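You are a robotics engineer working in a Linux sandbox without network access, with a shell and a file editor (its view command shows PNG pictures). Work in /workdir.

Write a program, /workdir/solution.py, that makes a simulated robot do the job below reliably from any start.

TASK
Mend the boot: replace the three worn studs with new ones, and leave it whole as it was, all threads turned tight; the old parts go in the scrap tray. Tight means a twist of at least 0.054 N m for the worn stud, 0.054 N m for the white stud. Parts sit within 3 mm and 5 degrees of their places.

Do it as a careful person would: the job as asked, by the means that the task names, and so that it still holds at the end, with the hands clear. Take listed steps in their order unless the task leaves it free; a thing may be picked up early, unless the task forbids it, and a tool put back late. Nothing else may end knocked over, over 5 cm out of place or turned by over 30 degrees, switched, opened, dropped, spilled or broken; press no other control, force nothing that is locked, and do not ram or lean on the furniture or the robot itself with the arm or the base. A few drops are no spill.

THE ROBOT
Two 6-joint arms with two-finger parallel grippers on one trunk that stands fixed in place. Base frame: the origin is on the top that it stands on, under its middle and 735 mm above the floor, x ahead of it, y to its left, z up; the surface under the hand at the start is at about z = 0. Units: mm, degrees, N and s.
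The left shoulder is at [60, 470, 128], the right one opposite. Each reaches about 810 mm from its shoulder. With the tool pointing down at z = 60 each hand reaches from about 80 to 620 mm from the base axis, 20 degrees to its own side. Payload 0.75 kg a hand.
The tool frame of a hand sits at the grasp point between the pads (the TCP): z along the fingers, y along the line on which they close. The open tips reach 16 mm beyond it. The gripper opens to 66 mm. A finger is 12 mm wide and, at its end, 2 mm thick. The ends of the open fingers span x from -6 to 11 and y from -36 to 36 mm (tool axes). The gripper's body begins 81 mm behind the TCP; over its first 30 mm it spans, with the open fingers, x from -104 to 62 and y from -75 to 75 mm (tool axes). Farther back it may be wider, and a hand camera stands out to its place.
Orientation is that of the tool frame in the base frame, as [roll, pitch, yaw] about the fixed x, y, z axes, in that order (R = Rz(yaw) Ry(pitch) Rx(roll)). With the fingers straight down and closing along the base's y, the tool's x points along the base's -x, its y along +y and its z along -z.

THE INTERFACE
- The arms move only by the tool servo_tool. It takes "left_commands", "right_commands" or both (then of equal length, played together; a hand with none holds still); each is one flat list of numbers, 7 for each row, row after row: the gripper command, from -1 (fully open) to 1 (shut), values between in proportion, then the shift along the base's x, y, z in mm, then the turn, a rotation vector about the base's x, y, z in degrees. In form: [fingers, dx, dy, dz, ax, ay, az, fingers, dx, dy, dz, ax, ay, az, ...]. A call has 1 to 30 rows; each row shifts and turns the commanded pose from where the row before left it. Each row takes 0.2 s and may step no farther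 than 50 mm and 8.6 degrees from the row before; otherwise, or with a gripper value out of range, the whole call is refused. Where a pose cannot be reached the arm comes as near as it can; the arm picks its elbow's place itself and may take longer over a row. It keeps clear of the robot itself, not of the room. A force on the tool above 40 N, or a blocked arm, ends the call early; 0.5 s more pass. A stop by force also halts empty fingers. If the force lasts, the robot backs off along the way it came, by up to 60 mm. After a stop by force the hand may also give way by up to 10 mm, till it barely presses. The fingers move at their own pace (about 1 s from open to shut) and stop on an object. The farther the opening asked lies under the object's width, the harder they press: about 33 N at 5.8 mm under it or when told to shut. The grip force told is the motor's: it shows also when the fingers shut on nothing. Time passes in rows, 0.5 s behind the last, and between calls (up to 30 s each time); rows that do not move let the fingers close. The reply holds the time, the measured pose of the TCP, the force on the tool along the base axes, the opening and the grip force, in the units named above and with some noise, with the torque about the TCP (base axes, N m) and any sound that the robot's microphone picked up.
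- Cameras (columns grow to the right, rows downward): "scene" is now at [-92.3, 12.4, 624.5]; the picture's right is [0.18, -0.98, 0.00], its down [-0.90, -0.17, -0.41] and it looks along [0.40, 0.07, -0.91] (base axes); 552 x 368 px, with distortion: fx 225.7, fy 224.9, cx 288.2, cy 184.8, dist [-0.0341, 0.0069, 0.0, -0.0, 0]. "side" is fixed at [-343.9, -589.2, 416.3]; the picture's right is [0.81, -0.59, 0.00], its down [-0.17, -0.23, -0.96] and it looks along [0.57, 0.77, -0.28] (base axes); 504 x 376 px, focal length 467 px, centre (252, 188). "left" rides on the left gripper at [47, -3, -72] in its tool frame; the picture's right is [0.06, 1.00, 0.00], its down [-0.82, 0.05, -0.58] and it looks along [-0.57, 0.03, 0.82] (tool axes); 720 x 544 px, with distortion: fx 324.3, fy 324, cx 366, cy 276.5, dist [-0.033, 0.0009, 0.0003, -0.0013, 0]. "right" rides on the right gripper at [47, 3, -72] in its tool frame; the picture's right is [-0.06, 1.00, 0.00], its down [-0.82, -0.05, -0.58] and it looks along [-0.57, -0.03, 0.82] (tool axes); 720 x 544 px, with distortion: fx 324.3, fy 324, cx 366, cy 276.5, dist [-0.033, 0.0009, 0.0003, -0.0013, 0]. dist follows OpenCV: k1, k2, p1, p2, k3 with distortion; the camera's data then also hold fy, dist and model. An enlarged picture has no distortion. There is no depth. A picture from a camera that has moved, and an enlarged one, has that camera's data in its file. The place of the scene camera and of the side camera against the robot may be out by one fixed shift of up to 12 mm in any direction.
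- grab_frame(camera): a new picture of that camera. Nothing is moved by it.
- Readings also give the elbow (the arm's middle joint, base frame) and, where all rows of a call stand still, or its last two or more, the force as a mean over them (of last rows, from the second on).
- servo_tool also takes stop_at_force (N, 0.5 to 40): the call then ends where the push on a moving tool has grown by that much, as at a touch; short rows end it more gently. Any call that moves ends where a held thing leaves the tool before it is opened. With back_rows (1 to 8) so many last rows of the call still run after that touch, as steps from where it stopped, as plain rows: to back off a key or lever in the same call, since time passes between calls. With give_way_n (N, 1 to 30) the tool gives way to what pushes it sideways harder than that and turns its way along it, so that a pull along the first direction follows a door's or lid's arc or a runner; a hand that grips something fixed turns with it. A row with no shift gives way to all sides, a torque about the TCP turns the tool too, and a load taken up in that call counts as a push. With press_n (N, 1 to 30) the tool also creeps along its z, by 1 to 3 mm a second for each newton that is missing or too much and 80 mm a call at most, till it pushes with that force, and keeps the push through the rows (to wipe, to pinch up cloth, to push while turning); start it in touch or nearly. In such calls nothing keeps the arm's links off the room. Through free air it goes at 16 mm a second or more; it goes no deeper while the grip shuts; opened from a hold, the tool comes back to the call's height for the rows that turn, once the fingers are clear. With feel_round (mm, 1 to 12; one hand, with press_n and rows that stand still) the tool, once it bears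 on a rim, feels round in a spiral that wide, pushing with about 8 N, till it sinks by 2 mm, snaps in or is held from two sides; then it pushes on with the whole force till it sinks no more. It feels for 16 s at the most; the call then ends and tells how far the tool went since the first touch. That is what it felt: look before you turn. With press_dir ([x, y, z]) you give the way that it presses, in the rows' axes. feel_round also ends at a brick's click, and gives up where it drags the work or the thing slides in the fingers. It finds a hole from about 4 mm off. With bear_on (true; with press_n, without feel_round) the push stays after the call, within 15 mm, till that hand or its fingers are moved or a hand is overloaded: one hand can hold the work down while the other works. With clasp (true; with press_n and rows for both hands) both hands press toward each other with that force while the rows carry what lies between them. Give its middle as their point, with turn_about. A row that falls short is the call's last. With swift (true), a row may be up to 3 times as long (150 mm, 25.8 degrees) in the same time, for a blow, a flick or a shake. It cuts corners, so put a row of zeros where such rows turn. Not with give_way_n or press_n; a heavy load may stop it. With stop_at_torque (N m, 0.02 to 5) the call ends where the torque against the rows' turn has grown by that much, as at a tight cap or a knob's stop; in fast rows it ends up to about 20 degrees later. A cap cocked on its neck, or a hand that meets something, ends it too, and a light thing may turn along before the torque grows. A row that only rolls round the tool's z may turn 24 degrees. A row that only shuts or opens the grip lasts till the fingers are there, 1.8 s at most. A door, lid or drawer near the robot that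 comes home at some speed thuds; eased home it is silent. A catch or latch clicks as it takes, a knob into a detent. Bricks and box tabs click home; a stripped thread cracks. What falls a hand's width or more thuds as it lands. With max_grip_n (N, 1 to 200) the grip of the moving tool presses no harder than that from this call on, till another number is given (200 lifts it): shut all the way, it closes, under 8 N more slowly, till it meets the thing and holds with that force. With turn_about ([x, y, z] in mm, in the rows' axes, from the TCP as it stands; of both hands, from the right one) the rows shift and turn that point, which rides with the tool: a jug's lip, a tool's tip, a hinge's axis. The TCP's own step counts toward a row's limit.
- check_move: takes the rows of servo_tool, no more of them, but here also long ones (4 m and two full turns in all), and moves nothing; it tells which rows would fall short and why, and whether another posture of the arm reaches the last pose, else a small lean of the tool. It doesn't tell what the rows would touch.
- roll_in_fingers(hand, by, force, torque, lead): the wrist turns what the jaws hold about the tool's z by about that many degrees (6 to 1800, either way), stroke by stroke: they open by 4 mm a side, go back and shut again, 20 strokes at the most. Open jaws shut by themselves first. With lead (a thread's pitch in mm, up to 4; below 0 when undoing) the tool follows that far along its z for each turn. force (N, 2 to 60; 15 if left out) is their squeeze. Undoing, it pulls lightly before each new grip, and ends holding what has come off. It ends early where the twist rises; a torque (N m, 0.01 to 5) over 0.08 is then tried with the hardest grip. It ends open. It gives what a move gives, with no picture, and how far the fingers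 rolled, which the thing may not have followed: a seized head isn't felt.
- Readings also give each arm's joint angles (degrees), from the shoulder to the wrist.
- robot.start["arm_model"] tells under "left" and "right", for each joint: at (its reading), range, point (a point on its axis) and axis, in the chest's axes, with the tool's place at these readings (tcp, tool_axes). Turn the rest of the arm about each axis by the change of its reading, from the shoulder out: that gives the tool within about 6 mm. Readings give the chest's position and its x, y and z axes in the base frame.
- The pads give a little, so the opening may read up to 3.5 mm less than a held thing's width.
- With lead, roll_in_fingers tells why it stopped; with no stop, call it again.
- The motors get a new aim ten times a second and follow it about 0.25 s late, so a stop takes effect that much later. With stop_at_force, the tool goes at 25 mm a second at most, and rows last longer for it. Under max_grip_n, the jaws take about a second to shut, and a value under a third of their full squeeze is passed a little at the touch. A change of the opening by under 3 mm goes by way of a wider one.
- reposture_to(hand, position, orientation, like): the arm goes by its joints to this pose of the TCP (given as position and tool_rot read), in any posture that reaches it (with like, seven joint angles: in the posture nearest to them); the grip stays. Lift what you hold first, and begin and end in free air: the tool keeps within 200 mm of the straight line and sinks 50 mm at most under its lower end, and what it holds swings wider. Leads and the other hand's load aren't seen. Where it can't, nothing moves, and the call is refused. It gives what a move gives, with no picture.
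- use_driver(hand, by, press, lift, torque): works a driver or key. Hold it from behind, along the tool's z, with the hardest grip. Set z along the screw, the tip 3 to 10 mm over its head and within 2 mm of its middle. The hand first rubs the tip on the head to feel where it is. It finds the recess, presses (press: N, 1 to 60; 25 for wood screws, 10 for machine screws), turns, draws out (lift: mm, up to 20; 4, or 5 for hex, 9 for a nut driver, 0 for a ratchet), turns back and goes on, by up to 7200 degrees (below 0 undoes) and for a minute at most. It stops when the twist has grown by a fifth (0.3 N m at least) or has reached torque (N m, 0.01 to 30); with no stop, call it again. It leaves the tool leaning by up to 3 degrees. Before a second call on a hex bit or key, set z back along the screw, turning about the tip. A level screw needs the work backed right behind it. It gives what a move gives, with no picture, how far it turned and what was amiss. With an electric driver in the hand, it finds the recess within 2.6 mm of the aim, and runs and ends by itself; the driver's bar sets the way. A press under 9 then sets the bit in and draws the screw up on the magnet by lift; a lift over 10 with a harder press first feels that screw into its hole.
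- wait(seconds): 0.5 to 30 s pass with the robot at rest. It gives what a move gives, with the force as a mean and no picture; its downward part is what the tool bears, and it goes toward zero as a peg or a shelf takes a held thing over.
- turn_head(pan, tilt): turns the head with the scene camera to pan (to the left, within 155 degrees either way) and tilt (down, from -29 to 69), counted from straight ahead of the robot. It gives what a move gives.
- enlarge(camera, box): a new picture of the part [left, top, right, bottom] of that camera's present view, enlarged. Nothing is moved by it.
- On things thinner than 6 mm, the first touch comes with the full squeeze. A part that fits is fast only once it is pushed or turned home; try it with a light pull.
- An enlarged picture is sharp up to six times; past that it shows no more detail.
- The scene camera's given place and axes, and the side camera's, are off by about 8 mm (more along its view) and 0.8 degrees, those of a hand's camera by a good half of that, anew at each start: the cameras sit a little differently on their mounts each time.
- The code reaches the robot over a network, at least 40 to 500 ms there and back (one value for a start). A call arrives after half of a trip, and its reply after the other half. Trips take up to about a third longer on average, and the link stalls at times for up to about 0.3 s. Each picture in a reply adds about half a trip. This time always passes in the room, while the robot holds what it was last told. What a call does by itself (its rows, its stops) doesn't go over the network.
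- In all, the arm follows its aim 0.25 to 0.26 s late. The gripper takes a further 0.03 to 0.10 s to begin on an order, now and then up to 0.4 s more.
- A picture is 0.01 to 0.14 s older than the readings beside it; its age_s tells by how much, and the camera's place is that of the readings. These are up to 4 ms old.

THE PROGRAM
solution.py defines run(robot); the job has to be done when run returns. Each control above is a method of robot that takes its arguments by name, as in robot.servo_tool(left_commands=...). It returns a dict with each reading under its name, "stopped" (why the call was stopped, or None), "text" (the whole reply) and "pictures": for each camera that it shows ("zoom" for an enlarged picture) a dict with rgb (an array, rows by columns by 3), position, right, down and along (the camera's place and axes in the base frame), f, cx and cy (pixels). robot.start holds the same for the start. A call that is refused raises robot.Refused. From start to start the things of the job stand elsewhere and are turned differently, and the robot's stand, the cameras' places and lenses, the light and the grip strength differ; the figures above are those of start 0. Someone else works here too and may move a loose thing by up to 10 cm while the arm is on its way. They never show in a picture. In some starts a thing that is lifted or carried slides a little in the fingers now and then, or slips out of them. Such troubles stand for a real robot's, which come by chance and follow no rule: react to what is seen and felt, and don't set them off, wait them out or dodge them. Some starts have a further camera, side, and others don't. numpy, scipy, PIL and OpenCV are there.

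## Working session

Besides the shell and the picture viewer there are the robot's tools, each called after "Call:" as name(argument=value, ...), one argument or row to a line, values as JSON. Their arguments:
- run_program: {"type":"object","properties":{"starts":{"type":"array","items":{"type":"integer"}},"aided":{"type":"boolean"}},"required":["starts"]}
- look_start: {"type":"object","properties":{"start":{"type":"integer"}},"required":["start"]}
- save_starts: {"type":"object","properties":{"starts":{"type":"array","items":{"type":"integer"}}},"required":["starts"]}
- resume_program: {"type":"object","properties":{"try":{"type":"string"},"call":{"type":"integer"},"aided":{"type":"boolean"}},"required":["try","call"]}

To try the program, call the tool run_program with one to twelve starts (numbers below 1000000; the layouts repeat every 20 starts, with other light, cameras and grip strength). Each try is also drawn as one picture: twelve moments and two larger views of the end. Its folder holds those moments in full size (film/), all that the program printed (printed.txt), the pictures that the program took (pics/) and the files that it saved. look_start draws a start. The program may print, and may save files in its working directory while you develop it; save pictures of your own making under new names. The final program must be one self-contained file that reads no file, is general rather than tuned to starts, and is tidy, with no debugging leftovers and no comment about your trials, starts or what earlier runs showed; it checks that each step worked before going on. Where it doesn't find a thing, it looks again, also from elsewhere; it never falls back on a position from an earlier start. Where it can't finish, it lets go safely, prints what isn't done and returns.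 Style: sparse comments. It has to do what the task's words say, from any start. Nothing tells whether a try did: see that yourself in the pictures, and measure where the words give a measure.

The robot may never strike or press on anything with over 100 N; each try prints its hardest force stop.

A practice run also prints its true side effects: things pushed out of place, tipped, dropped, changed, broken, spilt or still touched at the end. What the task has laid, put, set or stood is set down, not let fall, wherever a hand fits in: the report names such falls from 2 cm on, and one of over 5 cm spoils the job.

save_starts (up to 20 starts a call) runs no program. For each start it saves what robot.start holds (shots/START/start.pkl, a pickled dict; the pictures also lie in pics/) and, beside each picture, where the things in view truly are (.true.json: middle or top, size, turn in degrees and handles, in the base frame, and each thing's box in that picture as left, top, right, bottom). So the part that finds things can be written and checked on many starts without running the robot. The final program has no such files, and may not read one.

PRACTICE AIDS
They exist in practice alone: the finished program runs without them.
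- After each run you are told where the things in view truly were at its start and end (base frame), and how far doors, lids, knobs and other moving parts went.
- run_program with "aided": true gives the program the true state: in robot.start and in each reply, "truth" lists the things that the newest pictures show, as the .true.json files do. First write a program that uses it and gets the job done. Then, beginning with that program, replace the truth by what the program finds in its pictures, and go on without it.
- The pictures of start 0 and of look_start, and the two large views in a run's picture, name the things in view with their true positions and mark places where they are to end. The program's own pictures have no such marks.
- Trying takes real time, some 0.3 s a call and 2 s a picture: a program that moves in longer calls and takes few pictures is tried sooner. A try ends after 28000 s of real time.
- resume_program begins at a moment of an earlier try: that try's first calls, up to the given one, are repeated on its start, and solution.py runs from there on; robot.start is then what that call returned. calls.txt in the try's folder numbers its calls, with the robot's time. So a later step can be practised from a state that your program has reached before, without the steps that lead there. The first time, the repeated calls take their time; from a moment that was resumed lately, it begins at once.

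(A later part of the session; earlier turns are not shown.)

```bash
cd /workdir; cat dev/p3.py; cat dev/dbg.py
```

```text
from p2 import *  #D
def tool_axes(yaw, lean=0.0):
    """The tool pointing down, with the wrist leaning towards the camera's side."""
    return turn(UP * yaw) @ DOWN @ turn([0, -lean, 0])


def grasp_pose(seat, yaw, lean):
    axes = tool_axes(yaw, lean)
    height = (OVER_SOLE if seat.holder.threaded else OVER_BLOCK) + 4 * np.sin(np.radians(abs(lean)))
    return seat.place + UP * height - axes @ PINCH, axes


def lean_needed(hand, seat):
    for lean in range(0, 40, 2):
        axes = [tool_axes(hand.bearing(seat.place) + side, lean) for side in (-35, 35)]
        if all(hand.reaches(seat.place + UP * (SHANK + OVER_SOLE) - a @ PINCH, a) for a in axes):
            break
    return lean


class Repair:
    def __init__(self, robot):
        self.robot = robot
        self.hands = [Hand(robot, "left"), Hand(robot, "right")]
        self.boot = Holder("boot", SOLE_HEIGHT, SOLE_SEATS, find_boot)
        self.block = Holder("stud block", BLOCK_HEIGHT, BLOCK_SEATS, find_block)
        self.tray, self.scrapped = None, 0
        self.fetcher = self.scrapper = self.relay = self.busy = None

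    # Getting about

    def rest_place(self, hand):
        return np.array([300.0, np.sign(hand.shoulder[1]) * 440, 260])

    def rise(self, hand):
        place, axes = hand.pose()
        if place[2] < SAFE_HEIGHT - 15:
            hand.travel(np.r_[place[:2], SAFE_HEIGHT], axes, pace=25)

    def fly(self, hand, place, axes):
        if self.busy not in (None, hand):
            self.park()
        self.busy = hand
        self.rise(hand)
        hand.travel(np.r_[place[:2], max(place[2], SAFE_HEIGHT)], axes)
        if place[2] < SAFE_HEIGHT:
            hand.travel(place, axes, pace=20)

    def park(self):
        if self.busy:
            self.fly(self.busy, self.rest_place(self.busy), DOWN)
        self.busy = None

    def clearance(self, place, axes):
        """How far the gripper's body stays from the boot."""
        body = (BODY @ axes.T + place - self.boot.place) @ turn(UP * self.boot.yaw)
        aside = np.hypot(body[:, 0], body[:, 1] - np.clip(body[:, 1], -86, 91)) - 44
        return np.maximum(aside, body[:, 2] - CONES["new"][-1][1]).min()

    def stand_over(self, hand, place, yaw, height):
        """Brings the camera upright over a place, or as near to it as the arm reaches."""
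        axes = tool_axes(hand.bearing(place) + wrap(yaw - hand.bearing(place), 180))
        place = np.r_[place[:2], height] - 15 * axes[:, 0]
        aside = np.r_[0, np.sign(hand.shoulder[1]) * np.sign(norm((place - hand.shoulder)[:2]) - 400) * 10, 0]
        for _ in range(10):
            place = place + aside * (not hand.reaches(place, axes))
        self.fly(hand, place, axes)

    # Finding things

    def prepare(self):
        for hand in self.hands:
            hand.take_aim()
            hand.set_opening(FULL_OPENING)
            for back, pitch, yaw in ((0, -15, 0), (40, -25, 35), (80, -5, -35), (0, -30, 0)):
                self.fly(hand, self.rest_place(hand) - [back, 0, 55], turn([0, pitch, 0]) @ tool_axes(yaw))
                if hand.calibrate() > 0.8:
                    break
            else:
                raise Trouble(f"the {hand.side} camera does not show the fingers")
        self.locate(self.boot, self.block)
        self.fetcher, self.scrapper = sorted(self.hands, key=lambda hand: norm(hand.shoulder - self.block.place))
        self.survey(self.fetcher, self.block)
        self.survey(self.fetcher, self.boot)
        self.survey(self.scrapper, self.boot)
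        worn = self.boot.holding("worn")
        if len(worn) != WORN_STUDS or self.boot.holding(None):
            raise Trouble("the boot does not show its worn studs")
        self.spot_tray(self.scrapper)
        self.relay = min(worn, key=lambda seat: max(norm(hand.shoulder - seat.place) for hand in self.hands))

    def locate(self, *holders):
        """Finds the holders roughly with the head's camera."""
        self.park()
        for pan, tilt in ((0, 62), (20, 52), (-20, 52), (0, 69)):
            self.robot.turn_head(pan=pan, tilt=tilt)
            view = View(Camera(self.robot.grab_frame(camera="scene")["pictures"]["scene"]))
            found = [holder.finder(view) for holder in holders]
            log("locate", np.array(found))  #D
            if all(score > 0.15 for score, *_ in found):
                for holder, (_, x, y, yaw) in zip(holders, found):
                    holder.place, holder.yaw, holder.frames = np.array([x, y, holder.height]), yaw, {}
                return
        raise Trouble(f"the {' or the '.join(holder.name for holder in holders)} is not to be seen")

    def survey(self, hand, holder):
        """Looks at the whole holder from above: where it is and what is in its seats."""
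        for attempt in range(3):
            if attempt:
                self.locate(holder)
            allowed = 15 if holder.frames else 0
            self.stand_over(hand, holder.place, holder.yaw, holder.height + 120 + 20 * attempt)
            view = hand.look(holder, width=90)
            if view:
                break
        else:
            raise Trouble(f"the {hand.side} camera does not find the {holder.name}")
        for seat in holder.seats:
            kind = seat.kind_shown(view)
            if kind != seat.kind:
                log("   KIND", holder.name, seat.offset, seat.kind, "->", kind)  #D
                seat.kind, seat.tight = kind, seat.kind == "unknown"
                seat.rise = 0.0 if seat.tight or not holder.threaded else THREAD - 0.3
                if kind:
                    seat.measure(view, "yaw", np.arange(-30, 30, 3.0))
        if norm(hand.shift[:2]) > allowed:
            holder.place, hand.shift = holder.place - hand.shift * [1, 1, 0], hand.shift * UP
            holder.frames = {hand.side: (hand.shift, hand.spin)}

    def hover(self, hand, seat, pose):
        """Comes down in steps over a seat, looking at each. The pose is a function of what has been seen."""
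        if hand.side not in seat.holder.frames:
            self.survey(hand, seat.holder)
        hand.shift, hand.spin = seat.holder.frames[hand.side]
        place, axes = pose()
        self.fly(hand, place + UP * 40, axes)
        view = hand.look(seat.holder, rolls=(-3, 0, 3), rises=(0,), width=45)
        if not view:
            raise Trouble(f"the {seat.holder.name} is not where it was")
        if seat.kind_shown(view) != seat.kind:
            raise Trouble(f"a seat of the {seat.holder.name} does not hold what it should")
        if seat.kind:
            seat.measure(view, "yaw", seat.yaw + np.arange(-30, 30, 2.0))
        place, axes = pose()
        hand.settle(place + UP * 18, axes, 2, 3, 2)
        self.watch(hand, seat.holder)

    def watch(self, hand, holder):
        view = hand.look(holder) or hand.look(holder, rolls=(-3, 0, 3), rises=(0,), width=30)
        if not view:
            raise Trouble(f"the {holder.name} is not where it was")
        return view

    def spot_tray(self, hand):
        """Finds the tray from above, and the studs in it. Returns how many there seem to be."""
        ways = [(0, 220), (130, 60), (110, 240), (-110, 200), (130, -120), (0, 330), (-120, 0)]
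        places = [self.boot.place + [x, y * np.sign(hand.shoulder[1]), 0] for x, y in ways]
        places = [np.r_[np.clip(p[0], 110, 450), p[1:]] for p in places]
        if self.tray:
            places.insert(0, self.tray[0])
        for _ in range(len(places) + 3):
            if not places:
                break
            place = places.pop(0)
            self.stand_over(hand, place, 0, 240)
            view = hand.view()
            score, x, y, yaw = find_tray(view)
            log("tray", score, x, y, yaw, true_tray(hand))  #D
            if score > 0.4 and norm(place[:2] - [x, y]) < 70:
                middle = np.array([x, y, 0.0])
                floor, taken = scrap_map(view, middle, yaw)
                self.tray = middle, yaw, floor[taken]
                log("   scrap area", taken.sum() * CELL ** 2, len(floor))  #D
                return taken.sum() * CELL ** 2 / STUD_AREA
            if score > 0.2 and norm(place[:2] - [x, y]) > 20:
                places.insert(0, np.array([x, y, 0.0]))
        raise Trouble("the scrap tray is not to be seen")

    # Working on a stud. Way is 1 to undo and -1 to do up; roll is the tool's yaw from its bearing.

    def roll(self, hand, seat):
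        return wrap(hand.yaw() - hand.bearing(seat.place))

    def room(self, hand, seat, way):
        """By how much the hand can still turn this way."""
        return (30 if lean_needed(hand, seat) else 150) - way * self.roll(hand, seat)

    def close_on(self, hand, seat, pose):
        for _ in range(4):
            hand.settle(*pose(), 1.5, 1.8)
            seat.measure(self.watch(hand, seat.holder), "yaw", seat.yaw + np.arange(-8, 9, 2.0))
            hand.settle(*pose(), 0.8, 1.2)
            hand.set_opening(0, max_grip_n=GRIP_FORCE)
            log("closed", hand.read("grip_width"), hand.read("grip_force"), hand.gap_to(*pose()), seat.yaw, seat.rise, near(hand.state, seat.place))  #D
            if hand.has_flats() and norm(hand.gap_to(*pose())[:2]) < 2.5:
                place, axes = hand.pose()
                hand.load = Load(seat.kind, axes.T @ (seat.place + UP * seat.rise - place), axes.T @ UP)
                return
            hand.set_opening(OPEN)
            seat.measure(self.watch(hand, seat.holder), "yaw", seat.yaw + np.arange(-30, 30, 2.0))
        raise Trouble("the fingers do not get hold of a stud")

    def stroke(self, hand, seat, angle, **options):
        """Turns the hand about the seat's axis, and the stud with it if it is gripped."""
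        (place, axes), before, roll = hand.pose(), hand.joints(), self.roll(hand, seat)
        if axes[2, 2] < -np.cos(np.radians(3)) and not lean_needed(hand, seat):
            aims = hand.rolled(angle * np.sign(hand.axes[5] @ -hand.home_pose[1][:, 2]))
        else:
            spins = [turn(UP * a) for a in np.linspace(0, angle, int(abs(angle) / 6) + 2)]
            path = np.array([hand.joints_for(seat.place + spin @ (place - seat.place), spin @ axes) for spin in spins])
            press = np.eye(6)[1] * max(0, hand.aim[1] - before[1] - hand.lag[1, 1])
            aims = list(path[1:] + np.where(np.diff(path, axis=0) > 0, hand.lag[1], hand.lag[0]) + press)
        stopped = hand.follow(aims + aims[-1:] * (len(aims) == 1), **options)
        if hand.holds():
            seat.yaw = wrap(hand.yaw() + hand.load.yaw - seat.holder.yaw, 60)
            seat.rise = float(np.clip(seat.rise + (self.roll(hand, seat) - roll) / 360 * PITCH, 0, SHANK))
        log("stroke", round(self.roll(hand, seat) - roll), seat.rise, hand.read("grip_width"), round(hand.twist(), 2), hand.pose()[0] + hand.pose()[1] @ PINCH - seat.place, hand.state["time"], near(hand.state, seat.place))  #D
        return stopped

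    def regrip(self, hand, seat, way):
        """Grips the stud with the wrist wound back, so that it has room to turn this way."""
        lean = lean_needed(hand, seat)
        start = hand.bearing(seat.place) - way * (25 if lean else 130)

        def pose():
            return grasp_pose(seat, start + wrap(seat.holder.yaw + seat.yaw - start, 60), lean)

        start += wrap(seat.holder.yaw + seat.yaw - start, 60)
        if hand.grip == 1:
            hand.let_go()
        place, axes = hand.pose()
        if norm(place - seat.place) > 40 or abs(np.degrees(np.arccos(min(1, -axes[2, 2]))) - lean) > 5:
            hand.set_opening(OPEN)
            self.hover(hand, seat, pose)
        else:
            self.stroke(hand, seat, start - hand.bearing(seat.place) - self.roll(hand, seat))
        self.close_on(hand, seat, pose)

    def take_up(self, hand, seat):
        seat.kind = None
        place, axes = hand.pose()
        hand.travel(place + UP * 15, axes, pace=6)
        self.check_load(hand)

    def check_load(self, hand):
        if not hand.holds():
            raise Trouble("a stud has slipped from the fingers")

    def loosen(self, hand, seat):
        """Undoes all but the end of the thread."""
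        for _ in range(10):
            self.regrip(hand, seat, 1)
            seat.tight = False
            self.stroke(hand, seat, min(self.room(hand, seat, 1), (THREAD - 0.35 - seat.rise) / PITCH * 360))
            if seat.rise > THREAD - 0.6:
                return hand.let_go()
        raise Trouble("a stud does not turn")

    def unscrew(self, hand, seat):
        for _ in range(40 if lean_needed(hand, seat) else 12):
            self.regrip(hand, seat, 1)
            seat.tight = False
            self.stroke(hand, seat, self.room(hand, seat, 1))
            if seat.rise > THREAD - 0.3 and hand.has_flats() and hand.lifts_freely():
                return self.take_up(hand, seat)
        raise Trouble("a stud does not come out")

    def fetch(self, hand, lean):
        """Takes a new stud from the block, with the gripper's body clear of the boot."""
        self.rise(hand)
        hand.set_opening(OPEN)
        self.survey(hand, self.block)
        options = []
        for seat in self.block.holding("new"):
            bearing = hand.bearing(seat.place)
            for sixth in range(6):
                roll = wrap(self.block.yaw + seat.yaw + 60 * sixth - bearing)
                for extra in range(0, 30, 5):
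                    pose = grasp_pose(seat, bearing + roll, lean + extra)
                    room = self.clearance(*pose)
                    if abs(roll) < 160 and room > 9 and hand.reaches(*pose):
                        options.append((extra + abs(roll) / 100 - min(room, 30) / 10, seat, bearing + roll, lean + extra))
        if not options:
            raise Trouble("no new stud can be had from the block")
        _, seat, yaw, lean = min(options, key=lambda option: option[0])

        def pose():
            return grasp_pose(seat, yaw + wrap(self.block.yaw + seat.yaw - yaw, 60), lean)

        log("fetch", seat.offset, yaw, lean, self.clearance(*pose()))  #D
        self.hover(hand, seat, pose)
        self.close_on(hand, seat, pose)
        hand.push(PULL)
        self.take_up(hand, seat)

    def start_thread(self, hand, seat):
        """Sets the held stud on the seat and turns it in until it holds against a pull."""
        slanted = abs(hand.load.axes[0, 2]) > np.sin(np.radians(3)) or lean_needed(hand, seat)
        start, angle = (35, 70) if slanted else (60, 150)

        def pose(height=SHANK, aside=np.zeros(3)):
            tool = turn(UP * (hand.bearing(seat.place) + start)) @ hand.load.axes.T
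            return seat.place + aside + UP * height - tool @ hand.load.place, tool

        self.hover(hand, seat, pose)
        for aside in (np.zeros(3), np.zeros(3), *ring(1.0, 0, 4), *ring(1.8, 0, 6, 30)):
            hand.settle(*pose(SHANK + 6, aside), 1.2, 2)
            self.watch(hand, self.boot)
            self.check_load(hand)
            hand.settle(*pose(SHANK + 3.5, aside), 0.5, 1.5)
            hand.push(hand.gap_to(*pose(SHANK - PRESS))[2])
            gap = hand.gap_to(*pose(SHANK, aside))
            if gap[2] < -1:
                hand.push(gap[2] - PRESS)
            log("pressed", hand.gap_to(*pose(SHANK, aside)), near(hand.state, seat.place))  #D
            seat.rise = THREAD
            self.stroke(hand, seat, -angle)
            self.check_load(hand)
            if not hand.lifts_freely():
                seat.kind, seat.tight = hand.load.kind, False
                return hand.let_go()
            hand.travel(*pose(SHANK + 12), pace=6)
        raise Trouble("a stud does not find its thread")

    def tighten(self, hand, seat):
        """Runs the stud down in long strokes, then feels it home in small steps."""
        idle = []
        for _ in range(45 if lean_needed(hand, seat) else 15):
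            self.regrip(hand, seat, -1)
            room, free = self.room(hand, seat, -1), seat.rise / PITCH * 360 - 45
            if free > 5:
                if not self.stroke(hand, seat, -min(room, free), stop_at_torque=STOP_TORQUE):
                    idle.append(hand.twist())
                    if free > room:
                        continue
            if self.snug(hand, seat, np.median(idle + [0.01])):
                seat.tight, seat.rise = True, 0.0
                return hand.let_go(relax=False)
        raise Trouble("a stud does not get tight")

    def snug(self, hand, seat, idle):
        """Turns on in small steps until the twist is safely over what is asked. Returns whether it got there."""
        last = 0.0
        for _ in range(int(self.room(hand, seat, -1) + 15) // 3):
            if not hand.has_flats() or self.stroke(hand, seat, -1.5 if last > FINAL_TORQUE else -3):
                break
            twist = hand.twist() - idle
            if min(twist, last) > FINAL_TORQUE or twist > 1.6 * FINAL_TORQUE:
                return True
            last = twist
        return False

    def scrap_pose(self, hand):
        """Where to set the held stud down: on a free spot of the tray, with the gripper's body clear of things."""
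        middle, yaw, taken = self.tray
        options = []
        for offset in [(across, along) for across in (-12, 0, 12) for along in (-24, -12, 0, 12, 24)]:
            spot = middle + turn(UP * yaw) @ [*offset, TRAY_FLOOR + SHANK + 8]
            free = min(norm(taken - spot[:2]).min(initial=99), 18)
            for roll in range(-90, 91, 15):
                axes = tool_axes(hand.bearing(spot) + roll)
                axes = turn(hand.overreach(*hand.as_read(spot + UP * TIP, axes))) @ axes
                pose = spot - axes @ hand.load.place, axes
                ahead = (BODY @ axes.T + pose[0])[:, 0].max() - self.boot.place[0] - 150
                cost = abs(roll) / 60 - free + max(0, 30 - self.clearance(*pose)) + max(0, ahead) / 10
                options.append((cost - min(norm(offset), 20) / 10, pose))
        return min(options, key=lambda option: option[0])[1]

    def scrap(self, hand):
        for _ in range(4):
            place, axes = self.scrap_pose(hand)
            log("scrap", place, self.clearance(place, axes), turn_of(axes @ DOWN))  #D
            self.fly(hand, place + UP * 70, axes)
            self.check_load(hand)
            view = hand.view()
            score, x, y, _ = find_tray(view)
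            log("   near tray", score, x, y, self.tray[0], true_tray(hand))  #D
            keep_tray(view)  #D
            if score > 0.15 and norm(self.tray[0][:2] - [x, y]) < 12:
                break
            self.spot_tray(hand)
        hand.travel(place + UP * 12, axes, pace=12)
        hand.settle(place, axes, 3, 3, 4)
        hand.push(hand.gap_to(place, axes)[2] - 9)
        self.check_load(hand)
        hand.let_go(OPEN - 4, relax=False)
        self.scrapped += 1
        self.spot_tray(hand)

    # The job

    def suits(self, hand, seat):
        """Whether this hand had better work on the seat itself than by way of the seat that both hands reach."""
        return lean_needed(hand, seat) <= max(lean_needed(h, self.relay) for h in self.hands) + 8

    def best_hand(self, seat):
        return min(self.hands, key=lambda hand: (lean_needed(hand, seat), hand is not self.busy))

    def take_out(self, hand, seat):
        if seat.rise < THREAD - 0.8 and lean_needed(hand, seat) and not lean_needed(self.best_hand(seat), seat):
            self.loosen(self.best_hand(seat), seat)
        self.unscrew(hand, seat)

    def advance(self):
        """Does the next step that the state of things calls for. Returns False when none is left."""
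        worn, empty = (sorted(self.boot.holding(kind), key=lambda seat: seat is not self.relay) for kind in ("worn", None))
        loose = [seat for seat in self.boot.holding("new") if not seat.tight]
        carrier = next((hand for hand in self.hands if hand.load), None)
        log("\n== step", carrier and (carrier.side, carrier.load.kind), [(s.kind, s.tight) for s in self.boot.seats])  #D
        if carrier is self.scrapper and carrier.load.kind == "worn":
            self.scrap(carrier)
        elif carrier:
            direct = carrier.load.kind == "new" and (carrier is not self.fetcher or self.suits(carrier, empty[-1]))
            self.start_thread(carrier, empty[-1] if direct else empty[0])
        elif worn:
            self.take_out(self.scrapper if self.suits(self.scrapper, worn[0]) else self.fetcher, worn[0])
        elif self.relay in loose and empty:
            self.take_out(self.scrapper, self.relay)
        elif loose:
            self.tighten(self.best_hand(loose[0]), loose[0])
        elif empty:
            self.fetch(self.fetcher, lean_needed(self.fetcher, empty[-1] if self.suits(self.fetcher, empty[-1]) else self.relay))
        else:
            return False
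        return True

    def withdraw(self):
        """Lifts the busy hand clear. It keeps a stud only if that comes away freely."""
        hand = self.busy
        if hand:
            hand.take_aim()
            if hand.grip == 1 and not (hand.load and hand.holds() and hand.lifts_freely() and hand.holds()):
                hand.let_go()
            self.rise(hand)

    def recover(self):
        self.withdraw()
        if self.relay:
            self.survey(self.busy or self.scrapper, self.boot)

    def work(self):
        if not self.relay:
            self.prepare()
        while self.advance():
            checkpoint(self)  #D
        self.survey(self.busy, self.boot)
        if self.advance():
            raise Trouble("the boot is not whole")
        self.park()


def run(robot):
    repair = Repair(robot)
    for attempt in range(6):
        try:
            if attempt:
                repair.recover()
            return repair.work()
        except (Trouble, robot.Refused) as trouble:
            print("TROUBLE:", trouble)
            trace(repair)  #D
    print("NOT DONE")
import pickle, numpy as np
np.set_printoptions(precision=2,suppress=True,linewidth=200)
def studs(r):
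    return [(t['name'][:5],t['centre'],t['yaw'],t['tilt']) for t in r.get('truth',[]) if t['name'] in('worn stud','white stud')]
def near(r,p,d=25):
    return [s for s in studs(r) if np.linalg.norm(np.array(s[1])[:2]-p[:2])<d]
def show(h,tag='',text=False):
    r=h.state; p,R=h.pose()
    print(tag,'t',r['time'],'p',p,'z',R[:,2],'q',h.joints(),'F',h.read('wrist_force'),'T',h.read('torque'),'w',h.read('grip_width'),h.read('grip_force'),r['stopped'],near(r,p))
    if text: print('    |',' | '.join(l for l in r['text'].split('\n') if not l.startswith(('left','right','chest','head','time'))))
def save(name,**o):
    hs=[v for v in o.values() if hasattr(v,'robot')]; rb=[h.robot for h in hs]
    for h in hs: h.robot=None
    pickle.dump(o,open(f'/workdir/dev/ck_{name}.pkl','wb'))
    for h,r in zip(hs,rb): h.robot=r
def restore(name,robot):
    o=pickle.load(open(f'/workdir/dev/ck_{name}.pkl','rb'))
    for h in o.values():
        if hasattr(h,'robot'): h.robot=robot; h.state=robot.start
    return o
def overlay(view,camera,model,box=None,zoom=2):
    import cv2
    im=cv2.resize(view.camera.picture['rgb'],None,fx=zoom,fy=zoom,interpolation=cv2.INTER_CUBIC)
    px=camera.pixels(model(camera)[0]); ok=view.shows(px)
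    for p,o in zip((px+.5)*zoom-.5,ok):
        if abs(p).max()<5000: cv2.circle(im,(int(round(p[0])),int(round(p[1]))),1,(0,255,0) if o else (0,90,255),-1)
    return im if box is None else im[box[1]*zoom:box[3]*zoom,box[0]*zoom:box[2]*zoom]

def log(*a): print(*[round(float(x),2) if isinstance(x,(float,np.floating)) else x for x in a],flush=True)
_n=[0]
def keep(view,camera,model,hand):
    import cv2,os
    from p1 import outlines
    _n[0]+=1; im=overlay(view,camera,model,zoom=1)
    if hand.load:
        c=type(camera)(camera.picture,*hand.mount)
        for p in c.pixels(outlines(c,hand.load.parts())[0]): cv2.circle(im,(int(p[0]+.5),int(p[1]+.5)),1,(255,0,255),-1)
    cv2.imwrite(f'v{_n[0]:03d}.jpg',im[:400,:,::-1]); print('      pic',_n[0])
_c=[0]
def checkpoint(rep):
    _c[0]+=1; rb=rep.robot; st=[h.state for h in rep.hands]; rep.robot=None
    for h in rep.hands: h.robot=None; h.state={k:v for k,v in h.state.items() if k!='pictures'}
    pickle.dump(rep,open(f'ck{_c[0]:02d}.pkl','wb')); rep.robot=rb
    for h,s in zip(rep.hands,st): h.robot=rb; h.state=s
    print('checkpoint',_c[0],'time',max(s['time'] for s in st))
def resume(fn,robot):
    rep=pickle.load(open(fn,'rb')); rep.robot=robot
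    for h in rep.hands: h.robot=robot; h.state=robot.start
    return rep

_h={}
def held(h):
    if not h.load: _h.pop(h.side,None); return
    if h.pose()[0][2]<160 and h.pose()[0][2]>140 and h.side not in _h: return
    p,R=h.pose(); q=p+R@h.load.gripped[0]
    c=[s for s in studs(h.state) if np.linalg.norm(np.array(s[1])-q)<45 and s[0][:2]==('wh' if h.load.kind=='new' else 'wo')]
    c.sort(key=lambda s:np.linalg.norm(np.array(s[1])-q-[0,0,5]))
    w=float(h.read('grip_width'))
    z=(round(q[2]+(6.5 if h.load.kind=='new' else 3.3)-c[0][1][2],1),c[0][3]) if c else None
    old=_h.get(h.side)
    if old is None or abs(old[0]-w)>.25 or (z is None)!=(old[1] is None) or (z and (abs(z[0]-old[1][0])>1.8 or abs(z[1]-old[1][1])>3)):
        print('      HELD',h.state['time'],'w',w,'slide,tilt',z,p); _h[h.side]=(w,z)

def true_tray(h): return [(t['centre'],t['yaw']) for t in h.state.get('truth',[]) if t['name']=='scrap tray' and 'centre' in t]
def keep_tray(view):
    import cv2
    _n[0]+=1; cv2.imwrite(f'v{_n[0]:03d}.jpg',view.camera.picture['rgb'][...,::-1]); print('      pic',_n[0])
def trace(rep):
    import traceback
    print('     ',' > '.join(f'{f.name}:{f.lineno}' for f in traceback.extract_tb(__import__('sys').exc_info()[2])))
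    h=rep.busy or rep.hands[0]; print('      at',h.state['time'],h.pose()[0],studs(h.state)); checkpoint(rep)
```

```bash
cd /workdir/runs; for d in 022_*; do echo "=== $d"; grep -nE "TROUBLE|STOP|KIND|near tray|scrap area|unsettled|refused|^tray" $d/printed.txt | cut -c1-220 | grep -v "unknown ->" ; done
```

```text
=== 022_start0
35:tray 0.51 152.0 288.0 3.0 [([157.0, 287.0, 19.0], -87.0)]
36:   scrap area 0.0 617
96:   near tray 0.08 152.0 297.0 [152. 288.   0.] [([157.0, 287.0, 19.0], -87.0)]
101:tray 0.6 152.0 297.0 3.0 [([157.0, 287.0, 19.0], -87.0)]
102:   scrap area 0.0 617
107:   near tray 0.04 152.0 300.0 [152. 297.   0.] [([157.0, 287.0, 19.0], -87.0)]
112:tray 0.54 152.0 297.0 3.0 [([157.0, 287.0, 19.0], -87.0)]
113:   scrap area 0.0 617
118:   near tray 0.04 152.0 300.0 [152. 297.   0.] [([157.0, 287.0, 19.0], -87.0)]
123:tray 0.64 152.0 297.0 3.0 [([157.0, 287.0, 19.0], -87.0)]
124:   scrap area 0.0 617
129:   near tray 0.04 152.0 300.0 [152. 297.   0.] [([157.0, 287.0, 19.0], -87.0)]
134:tray 0.52 152.0 297.0 3.0 [([157.0, 287.0, 19.0], -87.0)]
135:   scrap area 0.0 617
139:tray 0.54 152.0 297.0 3.0 [([157.0, 287.0, 19.0], -87.0)]
140:   scrap area 126.0 617
153:   unsettled [-0.57  1.41 -7.29 -0.13 -0.1   0.02] [[-0.11 -2.33 -0.55 -0.07 -0.33 -0.1 ]
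155:TROUBLE: the left hand does not get to its place
226:   near tray 0.25 149.0 297.0 [152. 297.   0.] [([157.0, 287.0, 19.0], -87.0)]
231:tray 0.54 149.0 297.0 6.0 [([157.0, 287.0, 19.0], -87.0)]
232:   scrap area 189.0 615
293:   near tray 0.06 149.0 300.0 [149. 297.   0.] [([157.0, 287.0, 19.0], -87.0)]
298:tray 0.61 152.0 300.0 3.0 [([157.0, 287.0, 19.0], -87.0)]
299:   scrap area 225.0 617
304:   near tray 0.05 149.0 300.0 [152. 300.   0.] [([157.0, 287.0, 19.0], -87.0)]
309:tray 0.58 152.0 300.0 6.0 [([157.0, 287.0, 19.0], -87.0)]
310:   scrap area 243.0 615
315:   near tray 0.05 149.0 300.0 [152. 300.   0.] [([157.0, 287.0, 19.0], -87.0)]
320:tray 0.54 152.0 300.0 3.0 [([157.0, 287.0, 19.0], -87.0)]
321:   scrap area 234.0 617
326:   near tray 0.05 149.0 300.0 [152. 300.   0.] [([157.0, 287.0, 19.0], -87.0)]
331:tray 0.55 152.0 300.0 3.0 [([157.0, 287.0, 19.0], -87.0)]
332:   scrap area 225.0 617
336:tray 0.48 152.0 300.0 3.0 [([157.0, 287.0, 19.0], -87.0)]
337:   scrap area 351.0 617
=== 022_start11
35:tray 0.77 170.0 231.0 3.0 [([157.0, 237.0, 19.0], -87.0)]
36:   scrap area 0.0 617
96:   near tray 0.08 164.0 237.0 [170. 231.   0.] [([157.0, 237.0, 19.0], -87.0)]
101:tray 0.68 167.0 234.0 3.0 [([157.0, 237.0, 19.0], -87.0)]
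102:   scrap area 0.0 617
107:   near tray 0.07 164.0 237.0 [167. 234.   0.] [([157.0, 237.0, 19.0], -87.0)]
112:tray 0.72 167.0 234.0 3.0 [([157.0, 237.0, 19.0], -87.0)]
113:   scrap area 0.0 617
118:   near tray 0.07 164.0 234.0 [167. 234.   0.] [([157.0, 237.0, 19.0], -87.0)]
123:tray 0.64 167.0 234.0 3.0 [([157.0, 237.0, 19.0], -87.0)]
124:   scrap area 0.0 617
129:   near tray 0.07 164.0 237.0 [167. 234.   0.] [([157.0, 237.0, 19.0], -87.0)]
134:tray 0.71 167.0 234.0 6.0 [([157.0, 237.0, 19.0], -87.0)]
135:   scrap area 0.0 615
138:tray 0.72 167.0 237.0 3.0 [([157.0, 237.0, 19.0], -87.0)]
139:   scrap area 135.0 617
189:   unsettled [-1.9  -2.77  2.39 -0.55  0.09  0.01] [[-0.09 -1.66 -0.73 -0.16 -0.03 -0.06]
191:TROUBLE: the left hand does not get to its place
264:   near tray 0.21 164.0 231.0 [167. 237.   0.] [([157.0, 237.0, 19.0], -87.0)]
268:tray 0.67 167.0 234.0 3.0 [([157.0, 237.0, 19.0], -87.0)]
269:   scrap area 243.0 617
317:   unsettled [ 1.26  1.12 -1.26  0.14 -0.03  0.24] [[-0.22 -1.85 -0.73 -0.21 -0.06 -0.16]
319:TROUBLE: the left hand does not get to its place
355:   near tray 0.18 164.0 234.0 [167. 234.   0.] [([157.0, 237.0, 19.0], -87.0)]
359:tray 0.56 161.0 237.0 6.0 [([157.0, 237.0, 19.0], -87.0)]
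360:   scrap area 432.0 615
=== 022_start15
35:tray 0.71 227.0 234.0 87.0 [([223.0, 236.0, 19.0], 178.0)]
36:   scrap area 0.0 617
94:   near tray 0.23 227.0 234.0 [227. 234.   0.] [([223.0, 236.0, 19.0], 178.0)]
98:tray 0.63 230.0 240.0 87.0 [([223.0, 236.0, 19.0], 178.0)]
99:   scrap area 189.0 617
160:   near tray 0.22 230.0 240.0 [230. 240.   0.] [([223.0, 236.0, 19.0], 178.0)]
164:tray 0.58 227.0 240.0 87.0 [([223.0, 236.0, 19.0], 178.0)]
165:   scrap area 225.0 617
224:   near tray 0.17 227.0 237.0 [227. 240.   0.] [([223.0, 236.0, 19.0], 178.0)]
228:tray 0.53 230.0 240.0 87.0 [([223.0, 236.0, 19.0], 178.0)]
229:   scrap area 333.0 617
=== 022_start16
35:tray 0.74 302.0 240.0 3.0 [([307.0, 237.0, 19.0], -87.0)]
36:   scrap area 0.0 617
123:   near tray 0.13 302.0 246.0 [302. 240.   0.] [([307.0, 237.0, 19.0], -87.0)]
126:tray 0.72 305.0 243.0 6.0 [([307.0, 237.0, 19.0], -87.0)]
127:   scrap area 0.0 615
130:   near tray 0.13 302.0 246.0 [305. 243.   0.] [([307.0, 237.0, 19.0], -87.0)]
134:tray 0.76 305.0 240.0 3.0 [([307.0, 237.0, 19.0], -87.0)]
135:   scrap area 0.0 617
138:   near tray 0.15 302.0 246.0 [305. 240.   0.] [([307.0, 237.0, 19.0], -87.0)]
141:tray 0.78 305.0 240.0 3.0 [([307.0, 237.0, 19.0], -87.0)]
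142:   scrap area 0.0 617
145:   near tray 0.15 302.0 246.0 [305. 240.   0.] [([307.0, 237.0, 19.0], -87.0)]
148:tray 0.74 305.0 243.0 3.0 [([307.0, 237.0, 19.0], -87.0)]
149:   scrap area 0.0 617
153:tray 0.71 305.0 240.0 3.0 [([307.0, 237.0, 19.0], -87.0)]
154:   scrap area 270.0 617
268:   near tray 0.17 308.0 243.0 [305. 240.   0.] [([307.0, 237.0, 19.0], -87.0)]
272:tray 0.65 305.0 240.0 3.0 [([307.0, 237.0, 19.0], -87.0)]
273:   scrap area 549.0 617
333:   near tray 0.16 305.0 240.0 [305. 240.   0.] [([307.0, 237.0, 19.0], -87.0)]
337:tray 0.54 305.0 240.0 3.0 [([307.0, 237.0, 19.0], -87.0)]
338:   scrap area 702.0 617
=== 022_start22
35:tray 0.8 254.0 291.0 3.0 [([257.0, 287.0, 19.0], -87.0)]
36:   scrap area 0.0 617
96:   near tray 0.15 254.0 300.0 [254. 291.   0.] [([257.0, 287.0, 19.0], -87.0)]
101:tray 0.73 257.0 294.0 3.0 [([257.0, 287.0, 19.0], -87.0)]
102:   scrap area 0.0 617
107:   near tray 0.13 254.0 300.0 [257. 294.   0.] [([257.0, 287.0, 19.0], -87.0)]
112:tray 0.75 257.0 297.0 3.0 [([257.0, 287.0, 19.0], -87.0)]
113:   scrap area 0.0 617
118:   near tray 0.11 254.0 300.0 [257. 297.   0.] [([257.0, 287.0, 19.0], -87.0)]
123:tray 0.74 257.0 297.0 3.0 [([257.0, 287.0, 19.0], -87.0)]
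124:   scrap area 0.0 617
129:   near tray 0.11 254.0 300.0 [257. 297.   0.] [([257.0, 287.0, 19.0], -87.0)]
134:tray 0.74 257.0 297.0 3.0 [([257.0, 287.0, 19.0], -87.0)]
135:   scrap area 0.0 617
138:tray 0.7 257.0 294.0 3.0 [([257.0, 288.0, 19.0], -87.0)]
139:   scrap area 153.0 617
198:   near tray 0.22 254.0 297.0 [257. 294.   0.] [([257.0, 288.0, 19.0], -87.0)]
202:tray 0.56 257.0 300.0 3.0 [([257.0, 288.0, 19.0], -87.0)]
203:   scrap area 288.0 617
262:   near tray 0.18 254.0 297.0 [257. 300.   0.] [([257.0, 288.0, 19.0], -87.0)]
266:tray 0.54 257.0 300.0 3.0 [([257.0, 288.0, 19.0], -87.0)]
267:   scrap area 423.0 617
307:   unsettled [ 0.41  0.99  1.95 -0.37  0.67  0.1 ] [[-0.12 -1.63 -0.73 -0.15 -0.03 -0.16]
309:TROUBLE: the right hand does not get to its place
=== 022_start43
34:tray 0.62 200.0 285.0 6.0 [([207.0, 287.0, 19.0], -87.0)]
35:   scrap area 0.0 615
95:   near tray 0.05 197.0 291.0 [200. 285.   0.] [([207.0, 287.0, 19.0], -87.0)]
100:tray 0.67 197.0 285.0 3.0 [([207.0, 287.0, 19.0], -87.0)]
101:   scrap area 0.0 617
106:   near tray 0.05 197.0 288.0 [197. 285.   0.] [([207.0, 287.0, 19.0], -87.0)]
111:tray 0.66 197.0 285.0 6.0 [([207.0, 287.0, 19.0], -87.0)]
112:   scrap area 0.0 615
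117:   near tray 0.05 197.0 288.0 [197. 285.   0.] [([207.0, 287.0, 19.0], -87.0)]
122:tray 0.65 197.0 285.0 3.0 [([207.0, 287.0, 19.0], -87.0)]
123:   scrap area 0.0 617
128:   near tray 0.04 197.0 288.0 [197. 285.   0.] [([207.0, 287.0, 19.0], -87.0)]
133:tray 0.72 197.0 285.0 3.0 [([207.0, 287.0, 19.0], -87.0)]
134:   scrap area 0.0 617
137:tray 0.63 197.0 285.0 3.0 [([206.0, 287.0, 19.0], -87.0)]
138:   scrap area 144.0 617
151:   unsettled [-0.26 -0.21  4.37  0.21  0.06 -0.01] [[-0.2  -1.78 -0.73 -0.15 -0.03 -0.16]
153:TROUBLE: the left hand does not get to its place
224:   near tray 0.12 197.0 291.0 [197. 285.   0.] [([206.0, 287.0, 19.0], -87.0)]
229:tray 0.61 197.0 285.0 3.0 [([206.0, 287.0, 19.0], -87.0)]
230:   scrap area 153.0 617
235:   near tray 0.11 197.0 291.0 [197. 285.   0.] [([206.0, 287.0, 19.0], -87.0)]
240:tray 0.61 197.0 285.0 3.0 [([206.0, 287.0, 19.0], -87.0)]
241:   scrap area 162.0 617
246:   near tray 0.12 197.0 288.0 [197. 285.   0.] [([206.0, 287.0, 19.0], -87.0)]
251:tray 0.64 197.0 285.0 3.0 [([206.0, 287.0, 19.0], -87.0)]
252:   scrap area 153.0 617
257:   near tray 0.12 197.0 291.0 [197. 285.   0.] [([206.0, 287.0, 19.0], -87.0)]
262:tray 0.61 197.0 285.0 3.0 [([206.0, 287.0, 19.0], -87.0)]
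263:   scrap area 144.0 617
267:tray 0.57 197.0 285.0 3.0 [([206.0, 287.0, 19.0], -87.0)]
268:   scrap area 333.0 617
329:   near tray 0.15 200.0 288.0 [197. 285.   0.] [([206.0, 287.0, 19.0], -87.0)]
333:tray 0.49 200.0 288.0 3.0 [([206.0, 287.0, 19.0], -87.0)]
334:   scrap area 360.0 617
490:   unsettled [-2.88 -0.53 -0.79 -0.24  0.06  0.23] [[-0.12 -1.52 -0.55 -0.3  -0.03 -0.16]
492:TROUBLE: the right hand does not get to its place
=== 022_start7
35:tray 0.08 497.0 207.0 -6.0 [([385.0, 110.0, 16.0], -76.0)]
36:tray 0.59 386.0 114.0 12.0 [([385.0, 110.0, 16.0], -76.0)]
37:   scrap area 0.0 617
95:   near tray 0.25 383.0 117.0 [386. 114.   0.] [([385.0, 110.0, 16.0], -76.0)]
99:tray 0.65 383.0 117.0 12.0 [([385.0, 110.0, 16.0], -76.0)]
100:   scrap area 234.0 617
159:   near tray 0.18 386.0 117.0 [383. 117.   0.] [([385.0, 110.0, 16.0], -76.0)]
164:tray 0.53 383.0 120.0 12.0 [([385.0, 110.0, 16.0], -76.0)]
165:   scrap area 459.0 617
224:   near tray 0.19 368.0 114.0 [383. 120.   0.] [([385.0, 110.0, 16.0], -76.0)]
227:tray 0.51 380.0 117.0 12.0 [([385.0, 110.0, 16.0], -76.0)]
228:   scrap area 450.0 617
231:   near tray 0.2 383.0 114.0 [380. 117.   0.] [([385.0, 110.0, 16.0], -76.0)]
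235:tray 0.45 380.0 117.0 12.0 [([385.0, 110.0, 16.0], -76.0)]
236:   scrap area 711.0 617
271:   STOP stopped in row 5 (right hand): the force on the tool passed its limit at 40 N (the readings are from after the stop); the commanded pose is now the measured one
272:TROUBLE: the right arm was stopped in row 5 (right hand): the force on the tool passed its limit at 40 N (the readings are from after the stop); the commanded pose is now the measured one
284:   KIND boot [ 29. -32.   0.] None -> new
=== 022_start9
34:tray 0.71 308.0 273.0 3.0 [([307.0, 287.0, 19.0], -87.0)]
35:   scrap area 0.0 617
93:   near tray 0.15 308.0 285.0 [308. 273.   0.] [([307.0, 287.0, 19.0], -87.0)]
96:tray 0.68 314.0 273.0 3.0 [([307.0, 287.0, 19.0], -87.0)]
97:   scrap area 0.0 617
100:   near tray 0.19 308.0 285.0 [314. 273.   0.] [([307.0, 287.0, 19.0], -87.0)]
103:tray 0.69 314.0 273.0 3.0 [([307.0, 287.0, 19.0], -87.0)]
104:   scrap area 0.0 617
108:   near tray 0.17 308.0 285.0 [314. 273.   0.] [([307.0, 287.0, 19.0], -87.0)]
111:tray 0.74 314.0 273.0 3.0 [([307.0, 287.0, 19.0], -87.0)]
112:   scrap area 0.0 617
115:   near tray 0.17 308.0 285.0 [314. 273.   0.] [([307.0, 287.0, 19.0], -87.0)]
118:tray 0.7 314.0 273.0 3.0 [([307.0, 287.0, 19.0], -87.0)]
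119:   scrap area 0.0 617
122:tray 0.66 314.0 273.0 3.0 [([307.0, 287.0, 19.0], -87.0)]
123:   scrap area 171.0 617
188:   unsettled [ 0.57 -0.09  3.99  0.1  -0.13  0.02] [[-0.13 -1.93 -0.73 -0.16 -0.03 -0.06]
190:TROUBLE: the left hand does not get to its place
221:   unsettled [-0.04 -0.81  8.9  -0.51 -0.26 -0.01] [[-0.14 -2.01 -0.73 -0.06 -0.03 -0.11]
223:TROUBLE: the left hand does not get to its place
258:   near tray 0.28 305.0 279.0 [314. 273.   0.] [([307.0, 287.0, 19.0], -87.0)]
262:tray 0.61 311.0 276.0 3.0 [([307.0, 287.0, 19.0], -87.0)]
263:   scrap area 468.0 617
322:   near tray 0.1 311.0 279.0 [311. 276.   0.] [([307.0, 287.0, 19.0], -87.0)]
325:tray 0.68 314.0 276.0 3.0 [([307.0, 287.0, 19.0], -87.0)]
326:   scrap area 378.0 617
329:   near tray 0.1 311.0 279.0 [314. 276.   0.] [([307.0, 287.0, 19.0], -87.0)]
332:tray 0.7 314.0 276.0 3.0 [([307.0, 287.0, 19.0], -87.0)]
333:   scrap area 396.0 617
336:   near tray 0.1 311.0 279.0 [314. 276.   0.] [([307.0, 287.0, 19.0], -87.0)]
339:tray 0.65 314.0 276.0 3.0 [([307.0, 287.0, 19.0], -87.0)]
340:   scrap area 378.0 617
343:   near tray 0.1 311.0 279.0 [314. 276.   0.] [([307.0, 287.0, 19.0], -87.0)]
346:tray 0.69 314.0 276.0 3.0 [([307.0, 287.0, 19.0], -87.0)]
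347:   scrap area 387.0 617
350:tray 0.55 314.0 276.0 3.0 [([307.0, 287.0, 19.0], -87.0)]
351:   scrap area 684.0 617
423:TROUBLE: a seat of the boot does not hold what it should
444:TROUBLE: a seat of the boot does not hold what it should
465:TROUBLE: a seat of the boot does not hold what it should
488:TROUBLE: a seat of the boot does not hold what it should
```

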